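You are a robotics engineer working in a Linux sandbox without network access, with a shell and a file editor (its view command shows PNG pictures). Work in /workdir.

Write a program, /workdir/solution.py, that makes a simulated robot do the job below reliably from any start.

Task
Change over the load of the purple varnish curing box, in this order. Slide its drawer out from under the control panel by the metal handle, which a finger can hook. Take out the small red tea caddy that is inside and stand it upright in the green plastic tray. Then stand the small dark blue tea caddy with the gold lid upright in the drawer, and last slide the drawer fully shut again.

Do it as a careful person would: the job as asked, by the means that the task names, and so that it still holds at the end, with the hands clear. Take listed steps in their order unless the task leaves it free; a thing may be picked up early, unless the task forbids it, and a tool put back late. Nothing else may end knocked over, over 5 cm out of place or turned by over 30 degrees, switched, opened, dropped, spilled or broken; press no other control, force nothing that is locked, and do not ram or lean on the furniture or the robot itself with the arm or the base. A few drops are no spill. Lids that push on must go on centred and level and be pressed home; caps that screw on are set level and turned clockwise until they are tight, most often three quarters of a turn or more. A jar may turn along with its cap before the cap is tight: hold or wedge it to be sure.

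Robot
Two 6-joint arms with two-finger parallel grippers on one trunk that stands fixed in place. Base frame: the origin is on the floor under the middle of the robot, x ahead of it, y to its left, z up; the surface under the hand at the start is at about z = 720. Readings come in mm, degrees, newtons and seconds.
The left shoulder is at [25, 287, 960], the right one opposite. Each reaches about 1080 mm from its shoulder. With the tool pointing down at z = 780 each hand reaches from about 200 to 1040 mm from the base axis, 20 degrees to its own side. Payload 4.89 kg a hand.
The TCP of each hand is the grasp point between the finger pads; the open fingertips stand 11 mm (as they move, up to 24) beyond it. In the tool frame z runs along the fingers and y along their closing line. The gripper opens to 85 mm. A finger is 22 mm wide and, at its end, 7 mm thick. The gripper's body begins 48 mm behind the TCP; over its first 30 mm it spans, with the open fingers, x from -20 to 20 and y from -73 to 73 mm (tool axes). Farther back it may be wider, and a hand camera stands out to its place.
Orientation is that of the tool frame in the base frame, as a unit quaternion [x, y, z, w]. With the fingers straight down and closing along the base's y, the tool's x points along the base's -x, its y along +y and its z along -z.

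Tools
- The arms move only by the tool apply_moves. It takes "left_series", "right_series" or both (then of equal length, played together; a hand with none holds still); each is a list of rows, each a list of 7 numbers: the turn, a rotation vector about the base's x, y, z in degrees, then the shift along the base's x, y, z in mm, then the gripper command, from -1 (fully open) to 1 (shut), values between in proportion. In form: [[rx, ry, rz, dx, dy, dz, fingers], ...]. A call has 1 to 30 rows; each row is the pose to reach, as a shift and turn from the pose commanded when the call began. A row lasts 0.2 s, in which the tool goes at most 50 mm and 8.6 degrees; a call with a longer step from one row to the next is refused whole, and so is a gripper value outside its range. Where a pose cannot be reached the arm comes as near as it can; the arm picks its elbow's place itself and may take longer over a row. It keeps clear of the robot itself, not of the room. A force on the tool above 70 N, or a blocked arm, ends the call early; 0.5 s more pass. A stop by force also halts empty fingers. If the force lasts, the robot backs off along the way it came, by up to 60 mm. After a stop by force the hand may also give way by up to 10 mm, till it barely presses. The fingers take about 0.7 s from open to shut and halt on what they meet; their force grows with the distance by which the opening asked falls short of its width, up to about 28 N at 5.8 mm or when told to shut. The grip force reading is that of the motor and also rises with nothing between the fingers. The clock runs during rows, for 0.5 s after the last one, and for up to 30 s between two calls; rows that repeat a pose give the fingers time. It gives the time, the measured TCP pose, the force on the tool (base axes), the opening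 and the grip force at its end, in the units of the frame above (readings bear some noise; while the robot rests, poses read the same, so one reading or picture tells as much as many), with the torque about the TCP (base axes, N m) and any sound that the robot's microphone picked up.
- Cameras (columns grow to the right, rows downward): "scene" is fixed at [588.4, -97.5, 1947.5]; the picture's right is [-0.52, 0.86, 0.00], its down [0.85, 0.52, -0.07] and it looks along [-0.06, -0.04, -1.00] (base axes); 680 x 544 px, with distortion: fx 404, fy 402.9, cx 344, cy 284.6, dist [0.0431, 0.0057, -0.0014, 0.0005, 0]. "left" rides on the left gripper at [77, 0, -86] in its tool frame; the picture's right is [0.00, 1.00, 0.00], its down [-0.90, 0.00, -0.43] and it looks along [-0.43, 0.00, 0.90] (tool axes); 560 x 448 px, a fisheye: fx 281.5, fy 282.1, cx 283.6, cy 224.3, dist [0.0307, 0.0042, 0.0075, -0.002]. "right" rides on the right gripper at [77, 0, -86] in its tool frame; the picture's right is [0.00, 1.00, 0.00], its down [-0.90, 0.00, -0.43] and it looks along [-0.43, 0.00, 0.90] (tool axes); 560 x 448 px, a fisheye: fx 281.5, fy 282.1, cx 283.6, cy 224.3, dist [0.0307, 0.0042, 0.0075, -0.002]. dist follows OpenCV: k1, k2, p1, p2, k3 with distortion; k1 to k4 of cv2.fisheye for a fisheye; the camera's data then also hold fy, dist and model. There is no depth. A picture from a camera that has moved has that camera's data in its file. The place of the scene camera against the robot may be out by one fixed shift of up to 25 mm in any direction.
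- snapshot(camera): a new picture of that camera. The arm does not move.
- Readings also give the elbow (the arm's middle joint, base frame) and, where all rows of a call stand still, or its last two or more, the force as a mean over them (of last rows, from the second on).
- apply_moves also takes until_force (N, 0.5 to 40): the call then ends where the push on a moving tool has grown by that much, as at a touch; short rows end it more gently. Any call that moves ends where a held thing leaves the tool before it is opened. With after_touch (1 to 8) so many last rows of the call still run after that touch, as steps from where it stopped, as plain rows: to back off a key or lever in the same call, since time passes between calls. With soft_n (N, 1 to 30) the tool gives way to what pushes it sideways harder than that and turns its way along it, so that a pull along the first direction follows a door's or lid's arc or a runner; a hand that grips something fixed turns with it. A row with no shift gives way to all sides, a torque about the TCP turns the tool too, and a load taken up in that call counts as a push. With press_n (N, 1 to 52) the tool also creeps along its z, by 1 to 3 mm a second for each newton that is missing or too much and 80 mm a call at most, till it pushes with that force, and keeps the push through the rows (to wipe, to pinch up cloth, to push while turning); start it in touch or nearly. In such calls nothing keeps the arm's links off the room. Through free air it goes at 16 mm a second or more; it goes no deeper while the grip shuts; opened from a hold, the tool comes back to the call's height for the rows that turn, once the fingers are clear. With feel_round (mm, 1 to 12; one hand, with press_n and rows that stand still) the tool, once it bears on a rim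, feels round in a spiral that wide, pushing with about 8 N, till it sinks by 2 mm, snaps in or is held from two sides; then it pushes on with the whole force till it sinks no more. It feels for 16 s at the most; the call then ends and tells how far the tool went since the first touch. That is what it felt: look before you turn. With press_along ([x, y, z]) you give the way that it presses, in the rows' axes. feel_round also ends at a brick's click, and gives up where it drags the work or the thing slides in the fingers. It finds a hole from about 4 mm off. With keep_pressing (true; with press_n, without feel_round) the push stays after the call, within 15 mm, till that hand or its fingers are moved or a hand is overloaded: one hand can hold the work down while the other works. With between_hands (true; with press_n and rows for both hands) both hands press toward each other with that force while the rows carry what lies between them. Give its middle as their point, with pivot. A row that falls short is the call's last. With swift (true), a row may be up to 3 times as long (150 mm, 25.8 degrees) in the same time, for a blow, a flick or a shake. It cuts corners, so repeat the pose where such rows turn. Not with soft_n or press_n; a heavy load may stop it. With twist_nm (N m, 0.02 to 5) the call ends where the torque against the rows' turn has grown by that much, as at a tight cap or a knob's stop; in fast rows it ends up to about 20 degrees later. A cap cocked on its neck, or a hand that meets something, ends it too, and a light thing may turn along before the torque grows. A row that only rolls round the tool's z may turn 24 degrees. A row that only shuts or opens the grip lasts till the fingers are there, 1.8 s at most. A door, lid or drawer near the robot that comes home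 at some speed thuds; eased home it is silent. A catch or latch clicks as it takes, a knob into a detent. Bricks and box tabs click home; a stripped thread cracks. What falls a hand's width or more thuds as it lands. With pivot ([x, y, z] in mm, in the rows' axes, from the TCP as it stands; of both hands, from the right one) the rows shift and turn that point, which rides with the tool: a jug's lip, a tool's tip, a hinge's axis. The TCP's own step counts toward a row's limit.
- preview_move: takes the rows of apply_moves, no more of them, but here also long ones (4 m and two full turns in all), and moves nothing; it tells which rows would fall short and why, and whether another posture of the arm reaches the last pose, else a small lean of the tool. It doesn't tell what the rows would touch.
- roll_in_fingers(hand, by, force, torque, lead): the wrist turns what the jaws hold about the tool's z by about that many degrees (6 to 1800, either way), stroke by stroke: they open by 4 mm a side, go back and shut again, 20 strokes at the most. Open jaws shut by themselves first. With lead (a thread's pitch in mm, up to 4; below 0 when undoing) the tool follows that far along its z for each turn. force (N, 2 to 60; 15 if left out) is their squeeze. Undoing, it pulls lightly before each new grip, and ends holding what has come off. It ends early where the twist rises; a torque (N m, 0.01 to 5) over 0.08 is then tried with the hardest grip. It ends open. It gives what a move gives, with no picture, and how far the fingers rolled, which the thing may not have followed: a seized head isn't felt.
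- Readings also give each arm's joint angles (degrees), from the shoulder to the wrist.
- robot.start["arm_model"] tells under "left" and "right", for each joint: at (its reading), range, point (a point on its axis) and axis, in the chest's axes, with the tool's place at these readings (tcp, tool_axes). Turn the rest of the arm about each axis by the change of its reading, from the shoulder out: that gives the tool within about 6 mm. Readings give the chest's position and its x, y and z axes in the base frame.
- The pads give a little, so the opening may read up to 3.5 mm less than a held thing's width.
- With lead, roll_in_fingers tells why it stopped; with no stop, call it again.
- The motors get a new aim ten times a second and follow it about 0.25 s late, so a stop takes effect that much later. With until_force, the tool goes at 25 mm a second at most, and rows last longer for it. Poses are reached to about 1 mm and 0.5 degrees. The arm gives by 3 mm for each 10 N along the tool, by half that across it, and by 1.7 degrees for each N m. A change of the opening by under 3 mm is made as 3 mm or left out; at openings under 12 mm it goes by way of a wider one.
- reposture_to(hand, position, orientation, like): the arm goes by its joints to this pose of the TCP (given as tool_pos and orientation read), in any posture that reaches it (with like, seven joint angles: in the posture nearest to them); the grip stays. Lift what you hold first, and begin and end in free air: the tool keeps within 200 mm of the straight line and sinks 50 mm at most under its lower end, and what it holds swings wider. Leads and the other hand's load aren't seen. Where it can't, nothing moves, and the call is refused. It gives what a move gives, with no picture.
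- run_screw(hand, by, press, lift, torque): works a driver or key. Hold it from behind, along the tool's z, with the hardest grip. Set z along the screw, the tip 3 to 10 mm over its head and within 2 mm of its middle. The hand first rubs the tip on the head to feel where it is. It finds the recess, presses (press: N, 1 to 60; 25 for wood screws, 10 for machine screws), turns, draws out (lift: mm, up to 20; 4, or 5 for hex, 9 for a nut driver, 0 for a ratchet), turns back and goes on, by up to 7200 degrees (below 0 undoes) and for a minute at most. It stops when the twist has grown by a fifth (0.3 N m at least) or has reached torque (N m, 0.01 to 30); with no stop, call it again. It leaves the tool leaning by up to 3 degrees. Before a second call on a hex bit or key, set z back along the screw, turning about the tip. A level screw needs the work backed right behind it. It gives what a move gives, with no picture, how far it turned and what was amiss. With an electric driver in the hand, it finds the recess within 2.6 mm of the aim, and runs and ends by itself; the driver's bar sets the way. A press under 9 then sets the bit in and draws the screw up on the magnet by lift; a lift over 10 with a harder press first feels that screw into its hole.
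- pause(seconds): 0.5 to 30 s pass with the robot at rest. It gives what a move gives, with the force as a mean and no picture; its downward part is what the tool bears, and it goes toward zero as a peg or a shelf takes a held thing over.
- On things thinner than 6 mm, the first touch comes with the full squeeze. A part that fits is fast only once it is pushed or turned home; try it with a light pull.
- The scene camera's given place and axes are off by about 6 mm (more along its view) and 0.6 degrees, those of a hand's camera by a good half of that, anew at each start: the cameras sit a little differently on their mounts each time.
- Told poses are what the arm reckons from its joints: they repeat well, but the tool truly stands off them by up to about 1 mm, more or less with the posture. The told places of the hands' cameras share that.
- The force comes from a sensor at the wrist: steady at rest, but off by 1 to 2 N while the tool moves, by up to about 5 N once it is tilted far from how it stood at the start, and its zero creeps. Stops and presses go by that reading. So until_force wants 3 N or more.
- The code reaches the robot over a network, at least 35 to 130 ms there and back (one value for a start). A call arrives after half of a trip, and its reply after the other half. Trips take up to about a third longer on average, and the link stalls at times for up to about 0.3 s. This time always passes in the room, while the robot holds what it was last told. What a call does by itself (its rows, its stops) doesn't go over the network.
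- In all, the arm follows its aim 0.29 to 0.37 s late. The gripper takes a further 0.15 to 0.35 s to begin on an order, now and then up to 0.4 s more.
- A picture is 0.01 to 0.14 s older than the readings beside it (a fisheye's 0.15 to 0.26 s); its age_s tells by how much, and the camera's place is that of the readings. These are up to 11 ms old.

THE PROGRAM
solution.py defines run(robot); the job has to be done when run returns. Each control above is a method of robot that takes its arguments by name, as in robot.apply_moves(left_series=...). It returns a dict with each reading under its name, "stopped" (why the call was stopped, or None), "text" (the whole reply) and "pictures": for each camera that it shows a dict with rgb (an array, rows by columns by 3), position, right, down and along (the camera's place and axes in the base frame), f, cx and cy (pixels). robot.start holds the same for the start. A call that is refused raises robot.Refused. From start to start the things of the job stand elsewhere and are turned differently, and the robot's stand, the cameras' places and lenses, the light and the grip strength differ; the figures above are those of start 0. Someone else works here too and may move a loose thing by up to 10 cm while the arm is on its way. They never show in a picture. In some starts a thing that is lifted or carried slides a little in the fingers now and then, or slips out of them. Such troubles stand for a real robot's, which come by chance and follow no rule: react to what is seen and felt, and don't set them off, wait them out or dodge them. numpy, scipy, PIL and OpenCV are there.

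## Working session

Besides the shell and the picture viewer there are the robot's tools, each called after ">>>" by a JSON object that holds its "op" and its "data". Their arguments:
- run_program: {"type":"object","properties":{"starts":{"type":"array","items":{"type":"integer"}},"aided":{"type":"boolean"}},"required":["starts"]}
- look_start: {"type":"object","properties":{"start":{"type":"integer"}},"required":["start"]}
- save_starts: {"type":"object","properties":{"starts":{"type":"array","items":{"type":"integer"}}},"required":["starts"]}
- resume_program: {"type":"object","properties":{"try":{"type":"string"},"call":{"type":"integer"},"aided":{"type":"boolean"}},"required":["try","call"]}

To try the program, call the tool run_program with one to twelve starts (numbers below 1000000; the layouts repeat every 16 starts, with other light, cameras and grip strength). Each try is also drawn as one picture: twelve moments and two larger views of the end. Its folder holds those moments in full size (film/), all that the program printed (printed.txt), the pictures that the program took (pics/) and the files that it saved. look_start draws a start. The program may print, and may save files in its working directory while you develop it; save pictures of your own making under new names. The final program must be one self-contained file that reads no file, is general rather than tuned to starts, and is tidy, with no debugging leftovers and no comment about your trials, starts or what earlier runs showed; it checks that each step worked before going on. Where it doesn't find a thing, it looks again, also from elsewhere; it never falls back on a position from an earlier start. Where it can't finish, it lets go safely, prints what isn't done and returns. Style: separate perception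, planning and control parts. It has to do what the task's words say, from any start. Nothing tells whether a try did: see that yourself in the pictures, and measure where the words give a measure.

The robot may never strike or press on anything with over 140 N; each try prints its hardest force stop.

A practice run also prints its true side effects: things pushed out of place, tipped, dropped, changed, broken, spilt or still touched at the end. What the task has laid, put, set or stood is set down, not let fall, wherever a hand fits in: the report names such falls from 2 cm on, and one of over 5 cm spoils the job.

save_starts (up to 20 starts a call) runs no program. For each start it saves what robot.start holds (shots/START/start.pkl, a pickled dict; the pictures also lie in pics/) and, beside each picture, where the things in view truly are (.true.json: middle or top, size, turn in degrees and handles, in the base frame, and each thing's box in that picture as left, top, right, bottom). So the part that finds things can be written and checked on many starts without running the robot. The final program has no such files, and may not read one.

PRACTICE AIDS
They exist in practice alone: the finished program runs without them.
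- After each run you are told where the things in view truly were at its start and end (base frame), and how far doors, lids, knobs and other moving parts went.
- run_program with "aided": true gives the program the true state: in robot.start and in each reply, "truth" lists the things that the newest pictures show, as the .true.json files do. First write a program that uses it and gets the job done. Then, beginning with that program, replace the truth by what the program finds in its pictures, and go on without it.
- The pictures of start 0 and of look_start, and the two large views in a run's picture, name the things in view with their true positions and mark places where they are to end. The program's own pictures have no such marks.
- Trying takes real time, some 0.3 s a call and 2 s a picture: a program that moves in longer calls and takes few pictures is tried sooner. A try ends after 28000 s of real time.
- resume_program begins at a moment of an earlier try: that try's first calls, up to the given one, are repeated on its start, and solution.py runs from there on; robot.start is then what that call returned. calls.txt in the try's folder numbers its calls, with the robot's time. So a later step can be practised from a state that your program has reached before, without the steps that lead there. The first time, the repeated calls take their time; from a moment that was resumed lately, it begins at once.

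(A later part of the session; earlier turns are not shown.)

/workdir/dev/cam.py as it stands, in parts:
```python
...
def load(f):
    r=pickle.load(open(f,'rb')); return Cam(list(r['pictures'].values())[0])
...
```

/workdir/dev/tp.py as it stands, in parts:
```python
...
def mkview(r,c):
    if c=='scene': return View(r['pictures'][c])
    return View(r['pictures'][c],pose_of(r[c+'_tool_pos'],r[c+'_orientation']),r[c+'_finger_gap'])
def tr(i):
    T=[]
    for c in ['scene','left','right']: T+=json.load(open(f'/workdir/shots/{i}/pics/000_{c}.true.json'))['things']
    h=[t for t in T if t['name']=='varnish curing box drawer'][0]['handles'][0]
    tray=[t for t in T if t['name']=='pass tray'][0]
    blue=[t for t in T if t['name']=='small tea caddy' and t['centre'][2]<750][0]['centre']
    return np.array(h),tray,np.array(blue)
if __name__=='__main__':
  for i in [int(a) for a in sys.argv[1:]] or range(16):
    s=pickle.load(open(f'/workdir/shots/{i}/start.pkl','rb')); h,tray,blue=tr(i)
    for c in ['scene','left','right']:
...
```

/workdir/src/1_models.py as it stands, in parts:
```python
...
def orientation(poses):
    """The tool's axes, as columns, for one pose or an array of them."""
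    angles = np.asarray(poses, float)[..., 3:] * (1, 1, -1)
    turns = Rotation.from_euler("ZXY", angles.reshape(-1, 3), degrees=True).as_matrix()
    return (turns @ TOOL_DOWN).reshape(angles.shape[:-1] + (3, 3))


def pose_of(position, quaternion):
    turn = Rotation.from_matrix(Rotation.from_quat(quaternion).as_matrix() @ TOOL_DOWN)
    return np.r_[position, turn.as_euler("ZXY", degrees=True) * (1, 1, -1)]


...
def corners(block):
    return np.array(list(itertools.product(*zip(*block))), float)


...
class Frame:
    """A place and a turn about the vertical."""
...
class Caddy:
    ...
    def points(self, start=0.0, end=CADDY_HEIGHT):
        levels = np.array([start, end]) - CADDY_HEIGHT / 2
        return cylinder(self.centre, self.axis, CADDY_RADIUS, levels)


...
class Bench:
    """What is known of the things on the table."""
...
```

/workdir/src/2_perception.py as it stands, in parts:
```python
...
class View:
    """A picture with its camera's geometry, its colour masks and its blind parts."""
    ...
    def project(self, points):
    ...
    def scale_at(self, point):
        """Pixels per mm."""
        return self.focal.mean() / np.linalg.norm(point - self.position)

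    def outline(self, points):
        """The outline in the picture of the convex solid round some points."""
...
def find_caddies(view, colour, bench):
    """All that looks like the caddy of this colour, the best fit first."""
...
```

```bash
cd /workdir; cat > dev/tv.py <<'EOF'
exec(open('/workdir/dev/tp.py').read().split("if __name__")[0])
def tile(r,c,p,colour,bench,half=45,S=170):
    v=mkview(r,c); rgb=r['pictures'][c]['rgb']
    u=v.project(np.array([p],float))[0]; h=half*v.scale_at(np.array(p,float)); k=S/(2*h)
    M=np.array([[k,0,S/2-k*u[0]],[0,k,S/2-k*u[1]]])
    a=cv2.warpAffine(rgb,M,(S,S),flags=cv2.INTER_CUBIC)
    m=np.zeros_like(rgb)+60
    for n,col in [('print',(150,150,100)),('purple',(120,0,160)),('green',(0,160,0)),('gold',(255,200,0)),('blue',(0,0,255)),('red',(255,0,0))]:
        if n in v.masks: m[v.masks[n]]=col
    m[v.blind]//=2
    b=cv2.warpAffine(m,M,(S,S),flags=cv2.INTER_NEAREST)
    for kk in find_caddies(v,colour,bench):
        if np.linalg.norm(kk.centre-p)<60:
            for pts in (kk.points(),kk.points(start=27)):
                o=v.outline(pts)*k+M[:,2]
                cv2.polylines(b,[o.round().astype(np.int32)],True,(255,255,255))
            cv2.putText(a,'%.2f %d %d'%(kk.fit,kk.axis[2],kk.colour_seen),(2,14),0,.45,(255,0,0))
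            cv2.putText(a,str((kk.centre-p)[:2]),(2,S-4),0,.45,(255,0,0))
    return np.hstack([a,b])
def sheet(ts,n=4,f='dev/v.png'):
    while len(ts)%n: ts.append(ts[0]*0)
    cv2.imwrite(f,np.vstack([np.hstack(ts[i:i+n]) for i in range(0,len(ts),n)])[:,:,::-1])
if __name__=='__main__':
    ts=[]
    for i in [1,2,3,9,10,13,14,15]:
        s=pickle.load(open(f'/workdir/shots/{i}/start.pkl','rb')); h,tray,blue=tr(i)
        ts+=[tile(s,'scene',blue,'blue',Bench(),60),tile(s,'right',blue,'blue',Bench(),60)]
    L=lambda f: pickle.load(open('/workdir/runs/'+f+'.pkl','rb'))
    for n in 'ab': ts.append(tile(L(f'004_start6/{n}_right'),'right',[803,-496,738],'blue',Bench()))
    for n in 'def': ts.append(tile(L(f'004_start6/{n}_right'),'right',[613,-446,744],'blue',Bench()))
    ts.append(tile(L(f'004_start6/d_scene'),'scene',[613,-446,744],'blue',Bench()))
    B=Bench(Frame(np.array([939.,50,720]),0),200.)
    for n in 'lm': ts.append(tile(L(f'003_start6/{n}_left'),'left',[933,-22,770],'red',B))
    sheet(ts)
EOF
python3 dev/tv.py
```

```text
Traceback (most recent call last):
  File "/workdir/dev/tv.py", line 29, in <module>
    for n in 'ab': ts.append(tile(L(f'004_start6/{n}_right'),'right',[803,-496,738],'blue',Bench()))
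                             ~~~~^^^^^^^^^^^^^^^^^^^^^^^^^^^^^^^^^^^^^^^^^^^^^^^^^^^^^^^^^^^^^^^^^^
  File "/workdir/dev/tv.py", line 3, in tile
    v=mkview(r,c); rgb=r['pictures'][c]['rgb']
  File "<string>", line 6, in mkview
KeyError: 'right_tool_pos'
```

View /workdir/dev/v.png

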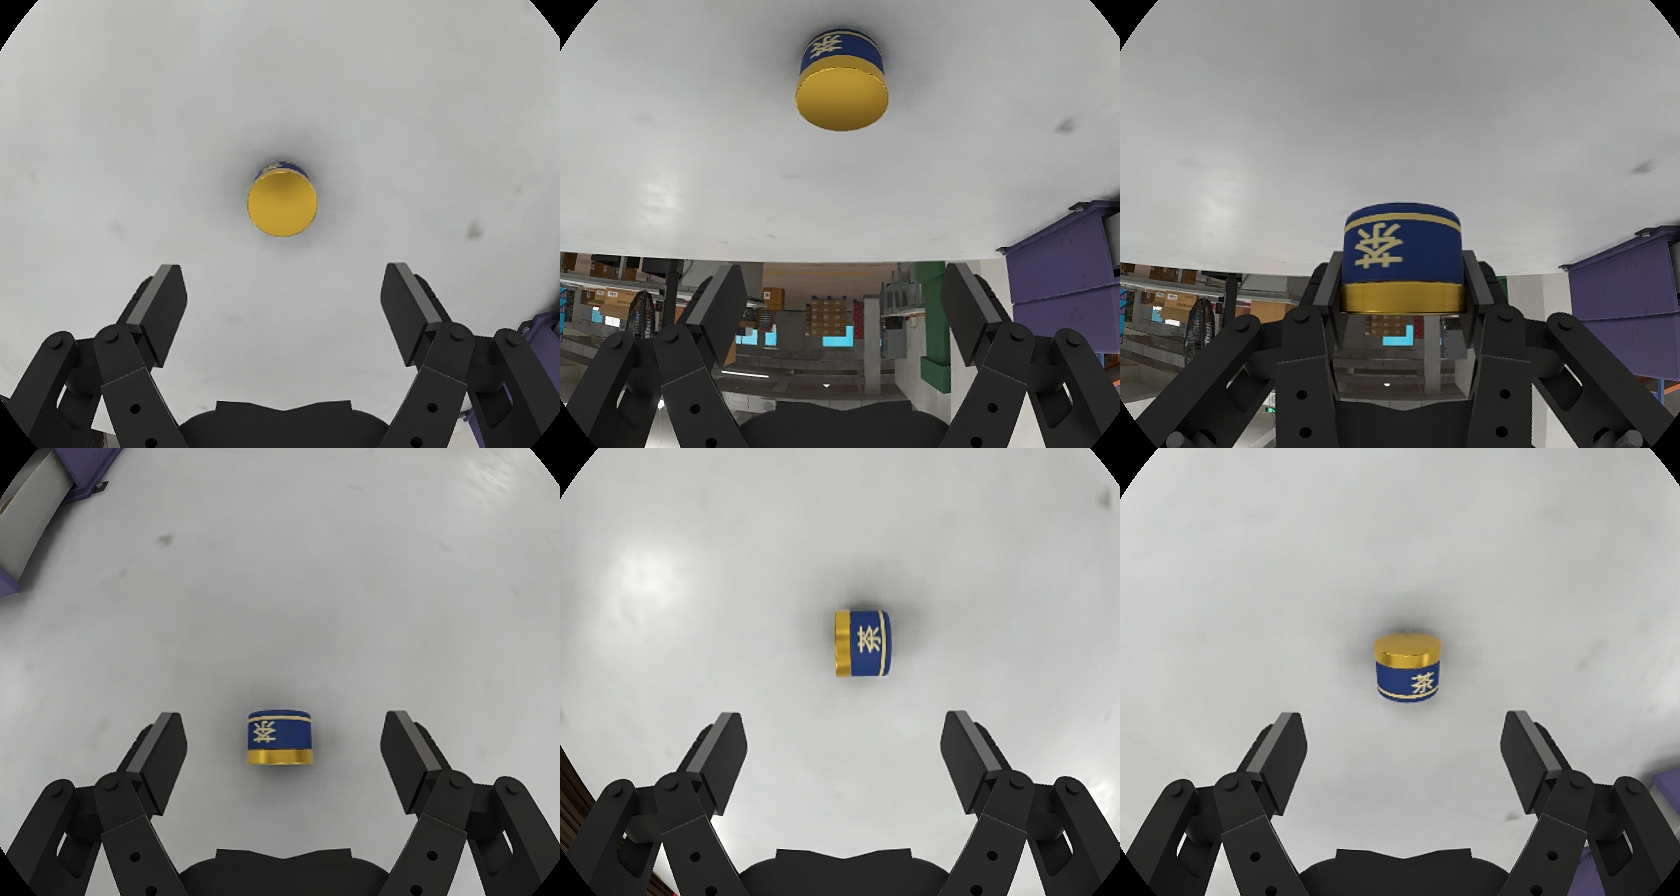

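```bash
cd /workdir; python3 - <<'EOF'
import pickle,numpy as np
from scipy.spatial.transform import Rotation as R
np.set_printoptions(precision=2,suppress=True,linewidth=200)
for i in range(16):
    s=pickle.load(open(f'shots/{i}/start.pkl','rb'))
    o=[]
    for c in ['left','right']:
        p=s['pictures'][c]; M=R.from_quat(s[c+'_orientation']).as_matrix()
        o+=[M.T@(p['position']-s[c+'_tool_pos']),M.T@p['along'],p['f'],p['rgb'].shape,p['model']]
    print(i,*o,s['pictures']['scene']['model'],s['pictures']['scene']['dist'][:2])
EOF
python3 - <<'EOF'
import re
s=open('/workdir/dev/tp.py').read()
s=s.replace("    return View(r['pictures'][c],pose_of(","""    if c+'_tool_pos' not in r:
        p=r['pictures'][c]; M=np.array([p['right'],p['down'],p['along']]).T@np.array([[0,1,0],[-.9023,0,-.4309],[-.4309,0,.9023]])
        return View(p,pose_of(p['position']-M@np.array([77,0,-86.]),Rotation.from_matrix(M).as_quat()),85)
    return View(r['pictures'][c],pose_of(""")
open('/workdir/dev/tp.py','w').write(s)
EOF
python3 dev/tv.py
```

```text
0 [ 76.73   0.1  -86.25] [-0.43  0.    0.9 ] 281.5 (448, 560, 3) fisheye [ 76.9    0.05 -86.4 ] [-0.43  0.    0.9 ] 281.5 (448, 560, 3) fisheye radial [0.04 0.01]
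1 [ 76.73   0.33 -86.25] [-0.43  0.    0.9 ] 281.5 (448, 560, 3) fisheye [ 77.5   0.  -86.2] [-0.43 -0.    0.9 ] 281.5 (448, 560, 3) fisheye radial [0.04 0.01]
2 [ 76.9   0.3 -86.2] [-0.43  0.    0.9 ] 281.5 (448, 560, 3) fisheye [ 77.     0.25 -86.4 ] [-0.43  0.    0.9 ] 281.5 (448, 560, 3) fisheye radial [0.04 0.01]
3 [ 77.17   0.17 -85.95] [-0.43 -0.    0.9 ] 281.5 (448, 560, 3) fisheye [ 76.87  -0.48 -86.35] [-0.43 -0.    0.9 ] 281.5 (448, 560, 3) fisheye radial [0.04 0.01]
4 [ 76.4   0.1 -86.3] [-0.43 -0.    0.9 ] 281.5 (448, 560, 3) fisheye [ 76.8   0.1 -86.2] [-0.43 -0.    0.9 ] 281.5 (448, 560, 3) fisheye radial [0.04 0.01]
5 [ 77.   -0.4 -85.9] [-0.43  0.    0.9 ] 281.5 (448, 560, 3) fisheye [ 76.93  -0.3  -86.05] [-0.43  0.    0.9 ] 281.5 (448, 560, 3) fisheye radial [0.04 0.01]
6 [ 77.1  -0.1 -86.1] [-0.43  0.    0.9 ] 281.5 (448, 560, 3) fisheye [ 76.9   0.1 -86.3] [-0.43  0.    0.9 ] 281.5 (448, 560, 3) fisheye radial [0.04 0.01]
7 [ 77.    0.3 -85.8] [-0.43 -0.    0.9 ] 281.5 (448, 560, 3) fisheye [ 77.1  -0.1 -86.6] [-0.43 -0.    0.9 ] 281.5 (448, 560, 3) fisheye radial [0.04 0.01]
8 [ 77.1   0.1 -86. ] [-0.43  0.    0.9 ] 281.5 (448, 560, 3) fisheye [ 77.1   0.  -86.2] [-0.43  0.    0.9 ] 281.5 (448, 560, 3) fisheye radial [0.04 0.01]
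9 [ 76.8    0.29 -86.3 ] [-0.43  0.    0.9 ] 281.5 (448, 560, 3) fisheye [ 77.2   0.2 -86.3] [-0.43  0.    0.9 ] 281.5 (448, 560, 3) fisheye radial [0.04 0.01]
10 [ 76.7   0.2 -85.9] [-0.43 -0.    0.9 ] 281.5 (448, 560, 3) fisheye [ 77.2   0.2 -86.3] [-0.43 -0.    0.9 ] 281.5 (448, 560, 3) fisheye radial [0.04 0.01]
11 [ 76.8   0.2 -85.7] [-0.43  0.    0.9 ] 281.5 (448, 560, 3) fisheye [ 77.    0.2 -86.3] [-0.43  0.    0.9 ] 281.5 (448, 560, 3) fisheye radial [0.04 0.01]
12 [ 77.2    0.05 -86.5 ] [-0.43 -0.    0.9 ] 281.5 (448, 560, 3) fisheye [ 77.   -0.4 -86.2] [-0.43 -0.    0.9 ] 281.5 (448, 560, 3) fisheye radial [0.04 0.01]
13 [ 76.5   0.1 -86.3] [-0.43 -0.    0.9 ] 281.5 (448, 560, 3) fisheye [ 77.    0.2 -86.1] [-0.43 -0.    0.9 ] 281.5 (448, 560, 3) fisheye radial [0.04 0.01]
14 [ 76.6  -0.2 -86.1] [-0.43  0.    0.9 ] 281.5 (448, 560, 3) fisheye [ 76.57   0.4  -86.15] [-0.43 -0.    0.9 ] 281.5 (448, 560, 3) fisheye radial [0.04 0.01]
15 [ 76.87   0.25 -85.85] [-0.43 -0.    0.9 ] 281.5 (448, 560, 3) fisheye [ 77.    -0.05 -86.  ] [-0.43 -0.    0.9 ] 281.5 (448, 560, 3) fisheye radial [0.04 0.01]
```

View /workdir/dev/v.png

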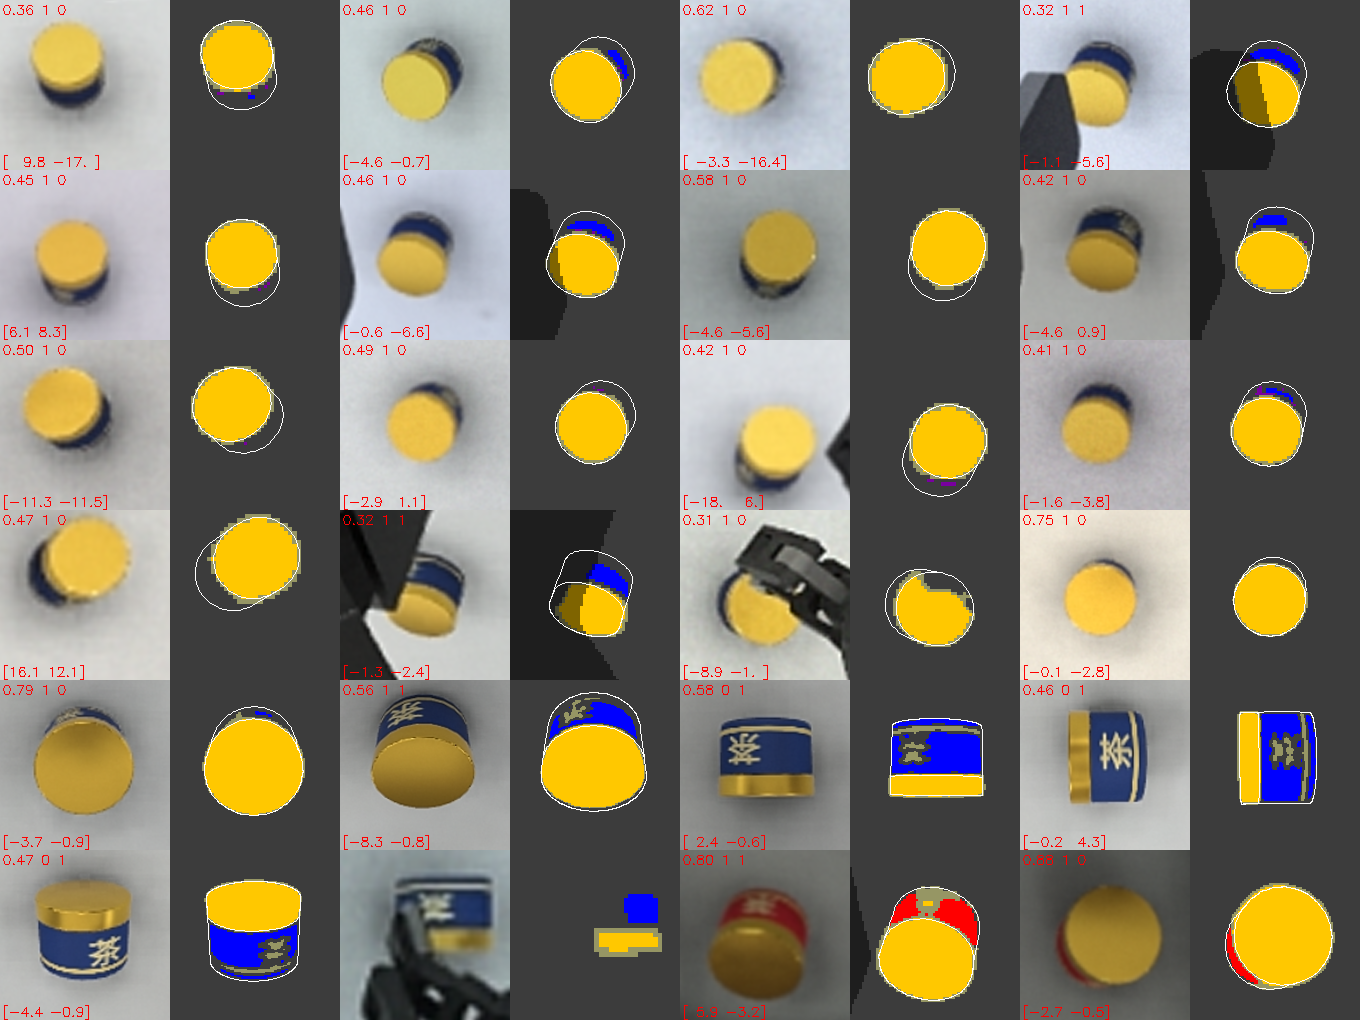

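```bash
cd /workdir; cat > dev/tf.py <<'EOF'
exec(open('/workdir/dev/tp.py').read().split("if __name__")[0])
ts=[]
for i,c in [(0,'right'),(3,'left'),(6,'right'),(9,'left'),(13,'left'),(15,'right')]:
    s=pickle.load(open(f'/workdir/shots/{i}/start.pkl','rb')); v=mkview(s,c); pose=pose_of(s[c+'_tool_pos'],s[c+'_orientation'])
    row=[]
    for side,x0 in ((-1,115),(1,355)):
        k=4; a=cv2.resize(s['pictures'][c]['rgb'][250:380,x0:x0+100],None,fx=k,fy=k,interpolation=cv2.INTER_CUBIC)
        for blk in [((-11,side*42.55,-26),(11,side*42.55,11)),((11,side*42.55,-26),(11,side*49.55,11))]:
            o=(v.outline(pose[:3]+corners(blk)@orientation(pose).T)-(x0,250)+.5)*k-.5
            cv2.polylines(a,[o.round().astype(np.int32)],True,(255,0,0))
        row.append(a)
    ts.append(np.hstack(row))
cv2.imwrite('dev/v.png',np.vstack([np.hstack(ts[i:i+2]) for i in (0,2,4)])[:,:,::-1])
EOF
python3 dev/tf.py
```

```text
(no output)
```

View /workdir/dev/v.png

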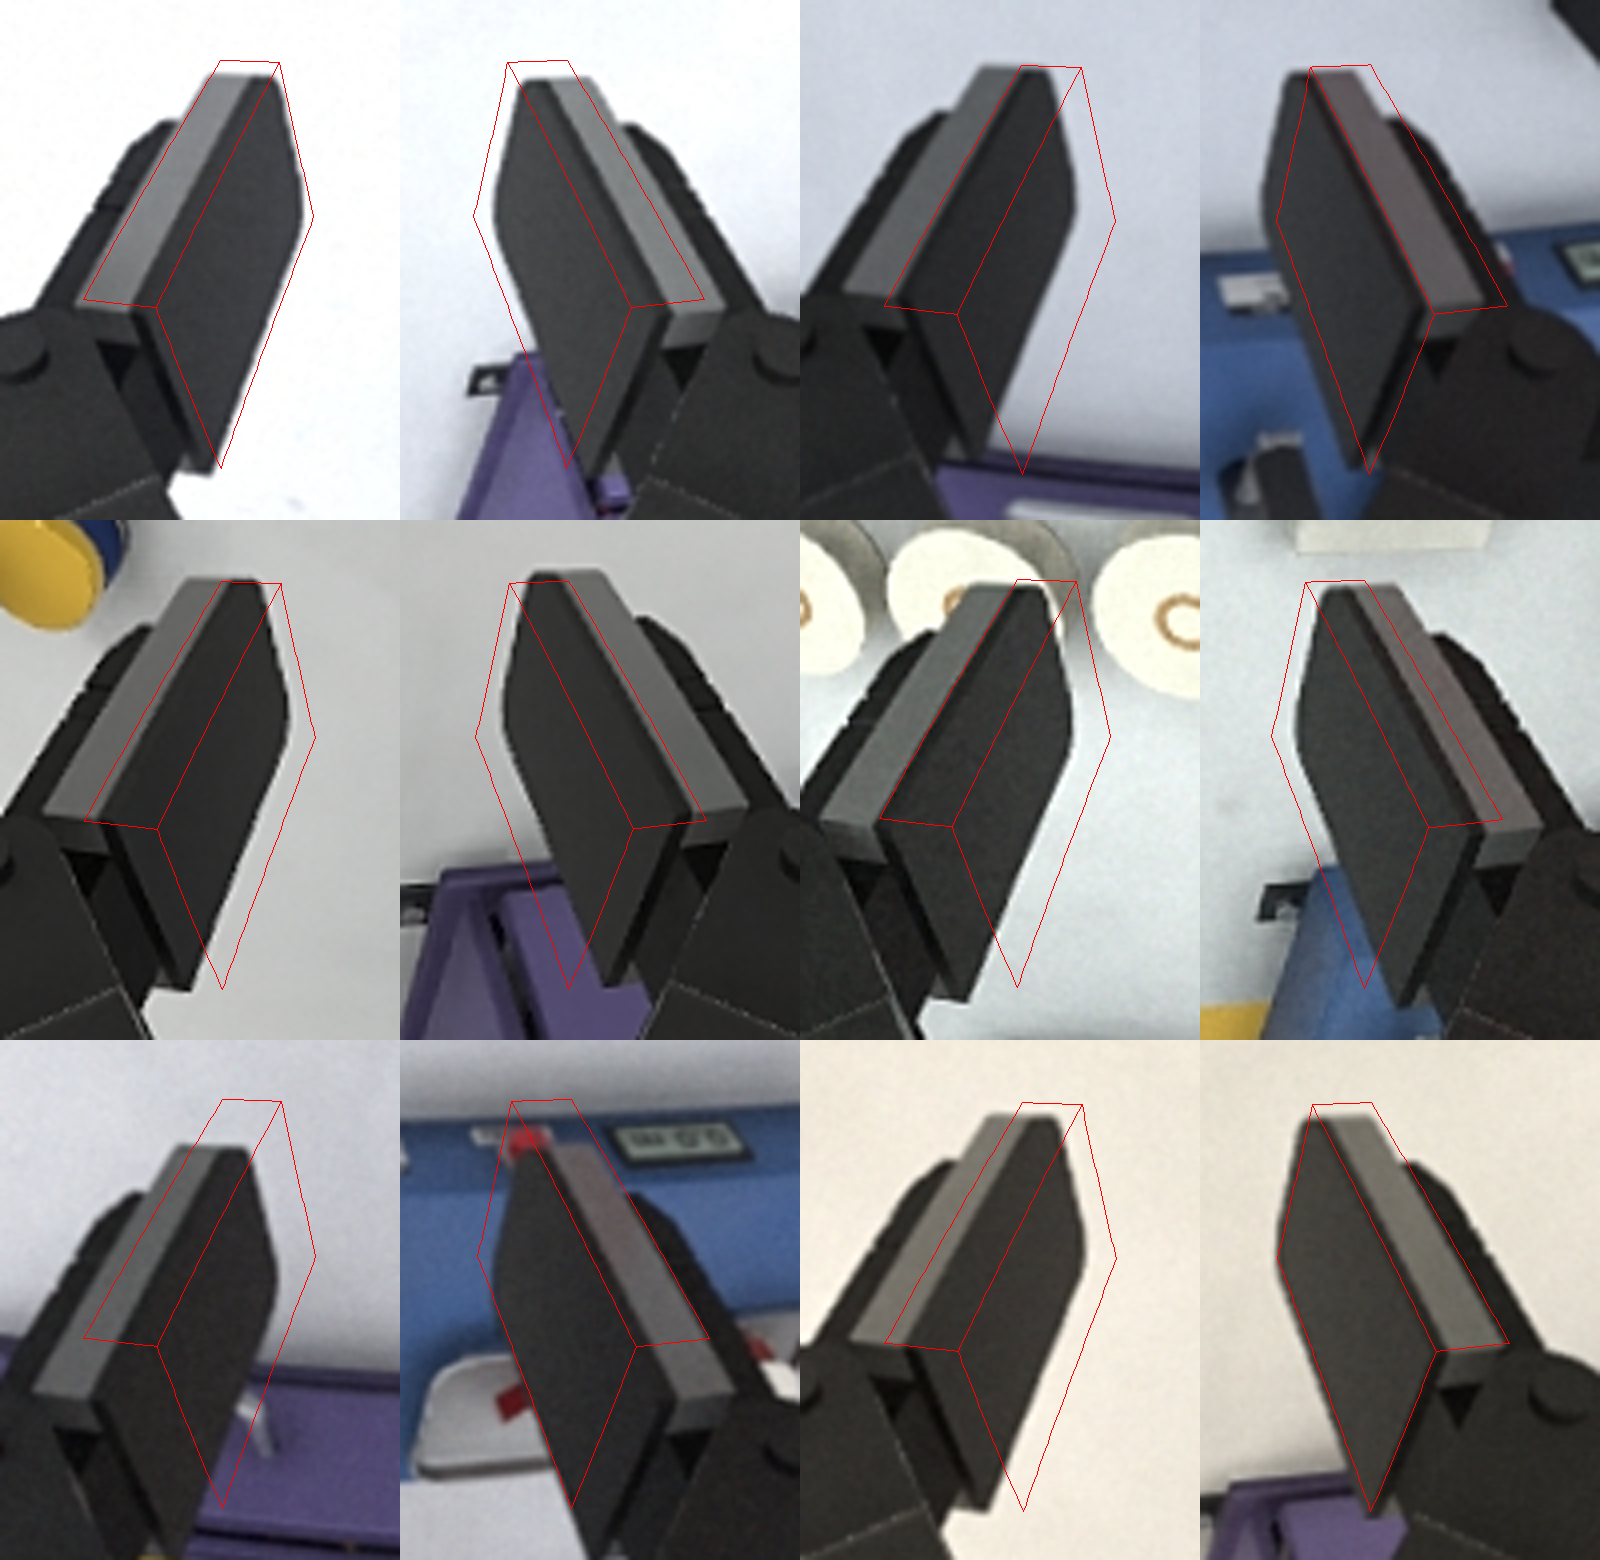

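```bash
cd /workdir && ls -la . src dev runs && cat src/1_models.py
```

```text
.:
total 36
drwxr-xr-x  8 agent agent 4096 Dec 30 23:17 .
drwxr-xr-x 22 root  root  4096 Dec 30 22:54 ..
drwxr-xr-x  2 agent agent 4096 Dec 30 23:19 dev
drwxr-xr-x  2 agent agent 4096 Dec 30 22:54 pics
drwxr-xr-x  5 agent agent 4096 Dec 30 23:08 runs
drwxr-xr-x 18 agent agent 4096 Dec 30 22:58 shots
-rw-r--r--  1 agent agent 3408 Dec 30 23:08 solution.py
drwxr-xr-x  2 agent agent 4096 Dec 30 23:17 src
drwxr-xr-x  3 agent agent 4096 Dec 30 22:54 start0

dev:
total 11908
drwxr-xr-x 2 agent agent    4096 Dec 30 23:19 .
drwxr-xr-x 8 agent agent    4096 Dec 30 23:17 ..
-rw-r--r-- 1 agent agent 1302184 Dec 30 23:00 box.png
-rw-r--r-- 1 agent agent    2250 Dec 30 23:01 cam.py
-rw-r--r-- 1 agent agent    1082 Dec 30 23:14 col.py
-rw-r--r-- 1 agent agent     678 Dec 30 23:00 e1.py
-rw-r--r-- 1 agent agent    1455 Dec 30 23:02 e2.py
-rw-r--r-- 1 agent agent    1707 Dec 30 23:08 e3.py
-rw-r--r-- 1 agent agent    1756 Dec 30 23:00 kin.py
-rw-r--r-- 1 agent agent    1701 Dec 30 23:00 lib.py
-rw-r--r-- 1 agent agent 1950339 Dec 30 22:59 scenes0.png
-rw-r--r-- 1 agent agent 2068598 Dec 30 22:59 scenes1.png
-rw-r--r-- 1 agent agent 2007845 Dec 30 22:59 scenes2.png
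-rw-r--r-- 1 agent agent 2072537 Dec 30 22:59 scenes3.png
-rw-r--r-- 1 agent agent     851 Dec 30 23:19 tf.py
-rw-r--r-- 1 agent agent    1659 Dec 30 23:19 tp.py
-rw-r--r-- 1 agent agent    2032 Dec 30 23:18 tv.py
-rw-r--r-- 1 agent agent 2291532 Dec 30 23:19 v.png
-rw-r--r-- 1 agent agent  437188 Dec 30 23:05 v2.png

runs:
total 20
drwxr-xr-x 5 agent agent 4096 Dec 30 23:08 .
drwxr-xr-x 8 agent agent 4096 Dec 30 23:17 ..
drwxr-xr-x 4 agent agent 4096 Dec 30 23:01 002_start6
drwxr-xr-x 4 agent agent 4096 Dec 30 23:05 003_start6
drwxr-xr-x 4 agent agent 4096 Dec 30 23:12 004_start6

src:
total 36
drwxr-xr-x 2 agent agent  4096 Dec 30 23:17 .
drwxr-xr-x 8 agent agent  4096 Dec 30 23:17 ..
-rw-r--r-- 1 agent agent  9675 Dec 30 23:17 1_models.py
-rw-r--r-- 1 agent agent 13151 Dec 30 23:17 2_perception.py
"""Change over the load of the varnish curing box.

The parts, in order: models of the things and of the hand, perception (outlines of
the models fitted to colour masks), planning (a search for clear, reachable poses),
control (moves that stop on touch) and the job, which checks each step.

Units are mm, degrees and newtons, in the base frame unless said otherwise. A pose
is (x, y, z, yaw, lean, pitch): at zero angles the fingers point down and close
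along y; pitch tips them forward about their closing line, lean tips that line, and
yaw turns the whole about the vertical.
"""
import itertools
from dataclasses import dataclass, field, replace

import cv2
import numpy as np
from scipy.optimize import minimize
from scipy.spatial.transform import Rotation

# ======================================================================================
# Models
# ======================================================================================

TABLE_Z = 720.0
UP = np.array([0.0, 0.0, 1.0])

CADDY_RADIUS, CADDY_HEIGHT, LID_HEIGHT = 24.0, 36.0, 9.0

# The tray's frame: on the table under its middle, x along its long side.
TRAY_HALF, TRAY_HEIGHT, TRAY_FLOOR, TRAY_WALL = np.array([150.0, 110.0]), 70.0, 4.0, 8.0

# The box's frame: on the table under the middle of the shut drawer's handle bar, x
# into the box. Blocks are given by their lowest and their highest corner.
BAR_HEIGHT, BAR_RADIUS, BAR_HALF_LENGTH = 68.0, 5.7, 51.0
DRAWER_TRAVEL, DRAWER_FLOOR = 200.0, 32.0
BOX_BODY = ((51, -162, 0), (351, 162, 225))
BOX_PLINTH = ((45, -170, 0), (357, 170, 12))
BOX_CONTROLS = (((37, -150, 150), (51, 150, 212)), ((30, 92, 148), (51, 148, 203)))
DRAWER_FRONT = ((36, -158, 17), (49, 158, 113))
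DRAWER_INSIDE = ((54, -144, DRAWER_FLOOR), (292, 144, 99))
DRAWER_WALL = 6.0
HANDLE = ((-6, -54, BAR_HEIGHT - 6), (36, 54, BAR_HEIGHT + 6))

# The hand, in its tool frame.
FULL_GAP = 85.0
TOOL_DOWN = np.diag([-1.0, 1.0, -1.0])
CAMERA_PLACE = np.array([77.0, 0.0, -86.0])


class Unfinished(Exception):
    """The job cannot go on; the message tells why."""


def unit(vectors):
    return vectors / np.linalg.norm(vectors, axis=-1, keepdims=True)


def wrap(degrees):
    return (degrees + 180.0) % 360.0 - 180.0


def heading(degrees):
    return np.array([np.cos(np.radians(degrees)), np.sin(np.radians(degrees)), 0.0])


def bearing(vector):
    return float(np.degrees(np.arctan2(vector[1], vector[0])))


def across(direction):
    """Two unit vectors at right angles to a direction and to each other."""
    first = unit(np.cross(direction, np.eye(3)[np.argmin(np.abs(direction))]))
    return first, np.cross(direction, first)


def orientation(poses):
    """The tool's axes, as columns, for one pose or an array of them."""
    angles = np.asarray(poses, float)[..., 3:] * (1, 1, -1)
    turns = Rotation.from_euler("ZXY", angles.reshape(-1, 3), degrees=True).as_matrix()
    return (turns @ TOOL_DOWN).reshape(angles.shape[:-1] + (3, 3))


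def pose_of(position, quaternion):
    turn = Rotation.from_matrix(Rotation.from_quat(quaternion).as_matrix() @ TOOL_DOWN)
    return np.r_[position, turn.as_euler("ZXY", degrees=True) * (1, 1, -1)]


def shifted(pose, shift):
    return pose + np.r_[shift, 0, 0, 0]


def corners(block):
    return np.array(list(itertools.product(*zip(*block))), float)


def cylinder(centre, axis, radius, levels, count=24):
    """Points on circles round an axis, at the given levels along it."""
    first, second = across(axis)
    angles = np.linspace(0, 2 * np.pi, count, endpoint=False)[:, None]
    ring = centre + radius * (np.cos(angles) * first + np.sin(angles) * second)
    return np.vstack([ring + level * axis for level in levels])


def walls(inside, thickness):
    """The four blocks that stand round an open compartment."""
    (x0, y0, _), (x1, y1, top) = inside
    t = thickness
    return [((x0 - t, y0 - t, 0), (x0, y1 + t, top)), ((x1, y0 - t, 0), (x1 + t, y1 + t, top)),
            ((x0, y0 - t, 0), (x1, y0, top)), ((x0, y1, 0), (x1, y1 + t, top))]


def finger_parts(gap):
    """The fingers and their links at an opening, as tapered blocks of eight corners."""
    pad = gap / 2
    tip = np.interp(gap, (0, 48, 62, 85), (24, 21.5, 18.5, 11))
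    knuckle_y = np.interp(gap, (0, 48, 85), (60, 66, 70))
    knuckle_z = np.interp(gap, (0, 48, 85), (-62, -76, -88))
    sections = [(11, pad, pad + 7, tip), (11, pad, pad + 14, tip - 9),
                (11, pad, pad + 14, tip - 36), (15, pad, pad + 31, tip - 43),
                (20, 0, knuckle_y, knuckle_z + 10), (20, 0, knuckle_y, knuckle_z),
                (20, 0, 38, -102)]
    return [np.array([(x, side * y, z) for half, inner, outer, z in pair
                      for x in (-half, half) for y in (inner, outer)], float)
            for side in (-1, 1) for pair in zip(sections, sections[1:])]


def hand_points(gap):
    """Points on the hand's surface: fingers, body, camera, its stalk and the plug."""
    blocks = finger_parts(gap) + [
        corners(((65, -16, -116), (101, 16, -80))), corners(((38, -6, -126), (70, 6, -100))),
        corners(((-56, -19, -122), (-30, 19, -81)))]
    points = [cylinder(np.zeros(3), UP, 39, np.arange(-200, -99, 20), 16)]
    for block in blocks:
        grid = block.reshape(2, 2, 2, 3)
        for axis in range(3):
            ends = np.moveaxis(grid, axis, 0)
            count = 2 + int(np.linalg.norm(ends[1] - ends[0], axis=-1).max() // 14)
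            grid = np.moveaxis(np.linspace(ends[0], ends[1], count), 0, axis)
        outer = np.ones(grid.shape[:3], bool)
        outer[1:-1, 1:-1, 1:-1] = False
        points.append(grid[outer])
    return np.unique(np.vstack(points).round(1), axis=0)


@dataclass(frozen=True)
class Frame:
    """A place and a turn about the vertical."""
    origin: np.ndarray
    yaw: float

    @property
    def axes(self):
        return np.array([heading(self.yaw), heading(self.yaw + 90), UP])

    def to_base(self, points):
        return self.origin + np.asarray(points, float) @ self.axes

    def to_local(self, points):
        return (points - self.origin) @ self.axes.T

    def pulled(self, distance):
        return Frame(self.to_base((-distance, 0, 0)), self.yaw)


@dataclass(frozen=True)
class Bin:
    """The open part of a compartment: a block in a frame, its foot being the floor."""
    frame: Frame
    block: tuple

    @property
    def floor(self):
        return self.frame.origin[2] + self.block[0][2]

    @property
    def middle(self):
        return np.r_[self.frame.to_base(np.mean(self.block, axis=0))[:2], self.floor]

    def covers(self, point, margin=0.0):
        local = self.frame.to_local(point)[:2]
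        low, high = np.array(self.block)[:, :2]
        return bool(np.all(local > low + margin) and np.all(local < high - margin))

    def spots(self, margin, count):
        """A grid of points on the floor that keep a margin from the walls."""
        low, high = np.array(self.block, float)
        xs, ys = np.linspace(low[:2] + margin, high[:2] - margin, count).T
        return self.frame.to_base([(x, y, low[2]) for x in xs for y in ys])


@dataclass(frozen=True)
class Caddy:
    """A caddy as seen: its middle, the way from there to its lid, how well the outline
    fits (1 at best) and whether enough of its body showed to tell its colour."""
    centre: np.ndarray
    axis: np.ndarray
    fit: float = 0.0
    colour_seen: bool = False

    @property
    def upright(self):
        return self.axis[2] > 0.7

    @property
    def lying(self):
        return abs(self.axis[2]) < 0.7

    @property
    def half_height(self):
        """From its middle down to its lowest point."""
        cosine = min(1.0, abs(self.axis[2]))
        return CADDY_HEIGHT / 2 * cosine + CADDY_RADIUS * np.sqrt(1 - cosine ** 2)

    def points(self, start=0.0, end=CADDY_HEIGHT):
        levels = np.array([start, end]) - CADDY_HEIGHT / 2
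        return cylinder(self.centre, self.axis, CADDY_RADIUS, levels)


@dataclass
class Bench:
    """What is known of the things on the table."""
    box: Frame = None
    extension: float = 0.0
    tray: Frame = None
    caddies: dict = field(default_factory=dict)

    @property
    def drawer(self):
        return self.box.pulled(self.extension)

    def bins(self):
        found = {}
        if self.tray is not None:
            half = TRAY_HALF - TRAY_WALL
            found["tray"] = Bin(self.tray, ((*-half, TRAY_FLOOR), (*half, TRAY_HEIGHT)))
        if self.box is not None and self.extension > 2 * CADDY_RADIUS:
            low, high = DRAWER_INSIDE
            found["drawer"] = Bin(self.drawer, (low, (BOX_BODY[0][0] + self.extension, *high[1:])))
        return found

    def floor_under(self, point):
        return max([TABLE_Z] + [b.floor for b in self.bins().values() if b.covers(point)])

    def obstacles(self, without=None):
        """(frame, block) pairs for all that stands up from the floors."""
        found = []
        if self.box is not None:
            found += [(self.box, block) for block in (BOX_BODY, BOX_PLINTH, *BOX_CONTROLS)]
            found += [(self.drawer, block) for block in
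                      (DRAWER_FRONT, *walls(DRAWER_INSIDE, DRAWER_WALL))]
            if without != "handle":
                found.append((self.drawer, HANDLE))
        if self.tray is not None:
            found += [(self.tray, block) for block in walls(self.bins()["tray"].block, TRAY_WALL)]
        for colour, caddy in self.caddies.items():
            if colour != without:
                reach = np.array([CADDY_RADIUS + 4, CADDY_RADIUS + 4, caddy.half_height])
                found.append((Frame(caddy.centre, 0.0), (-reach, reach)))
        return found
```

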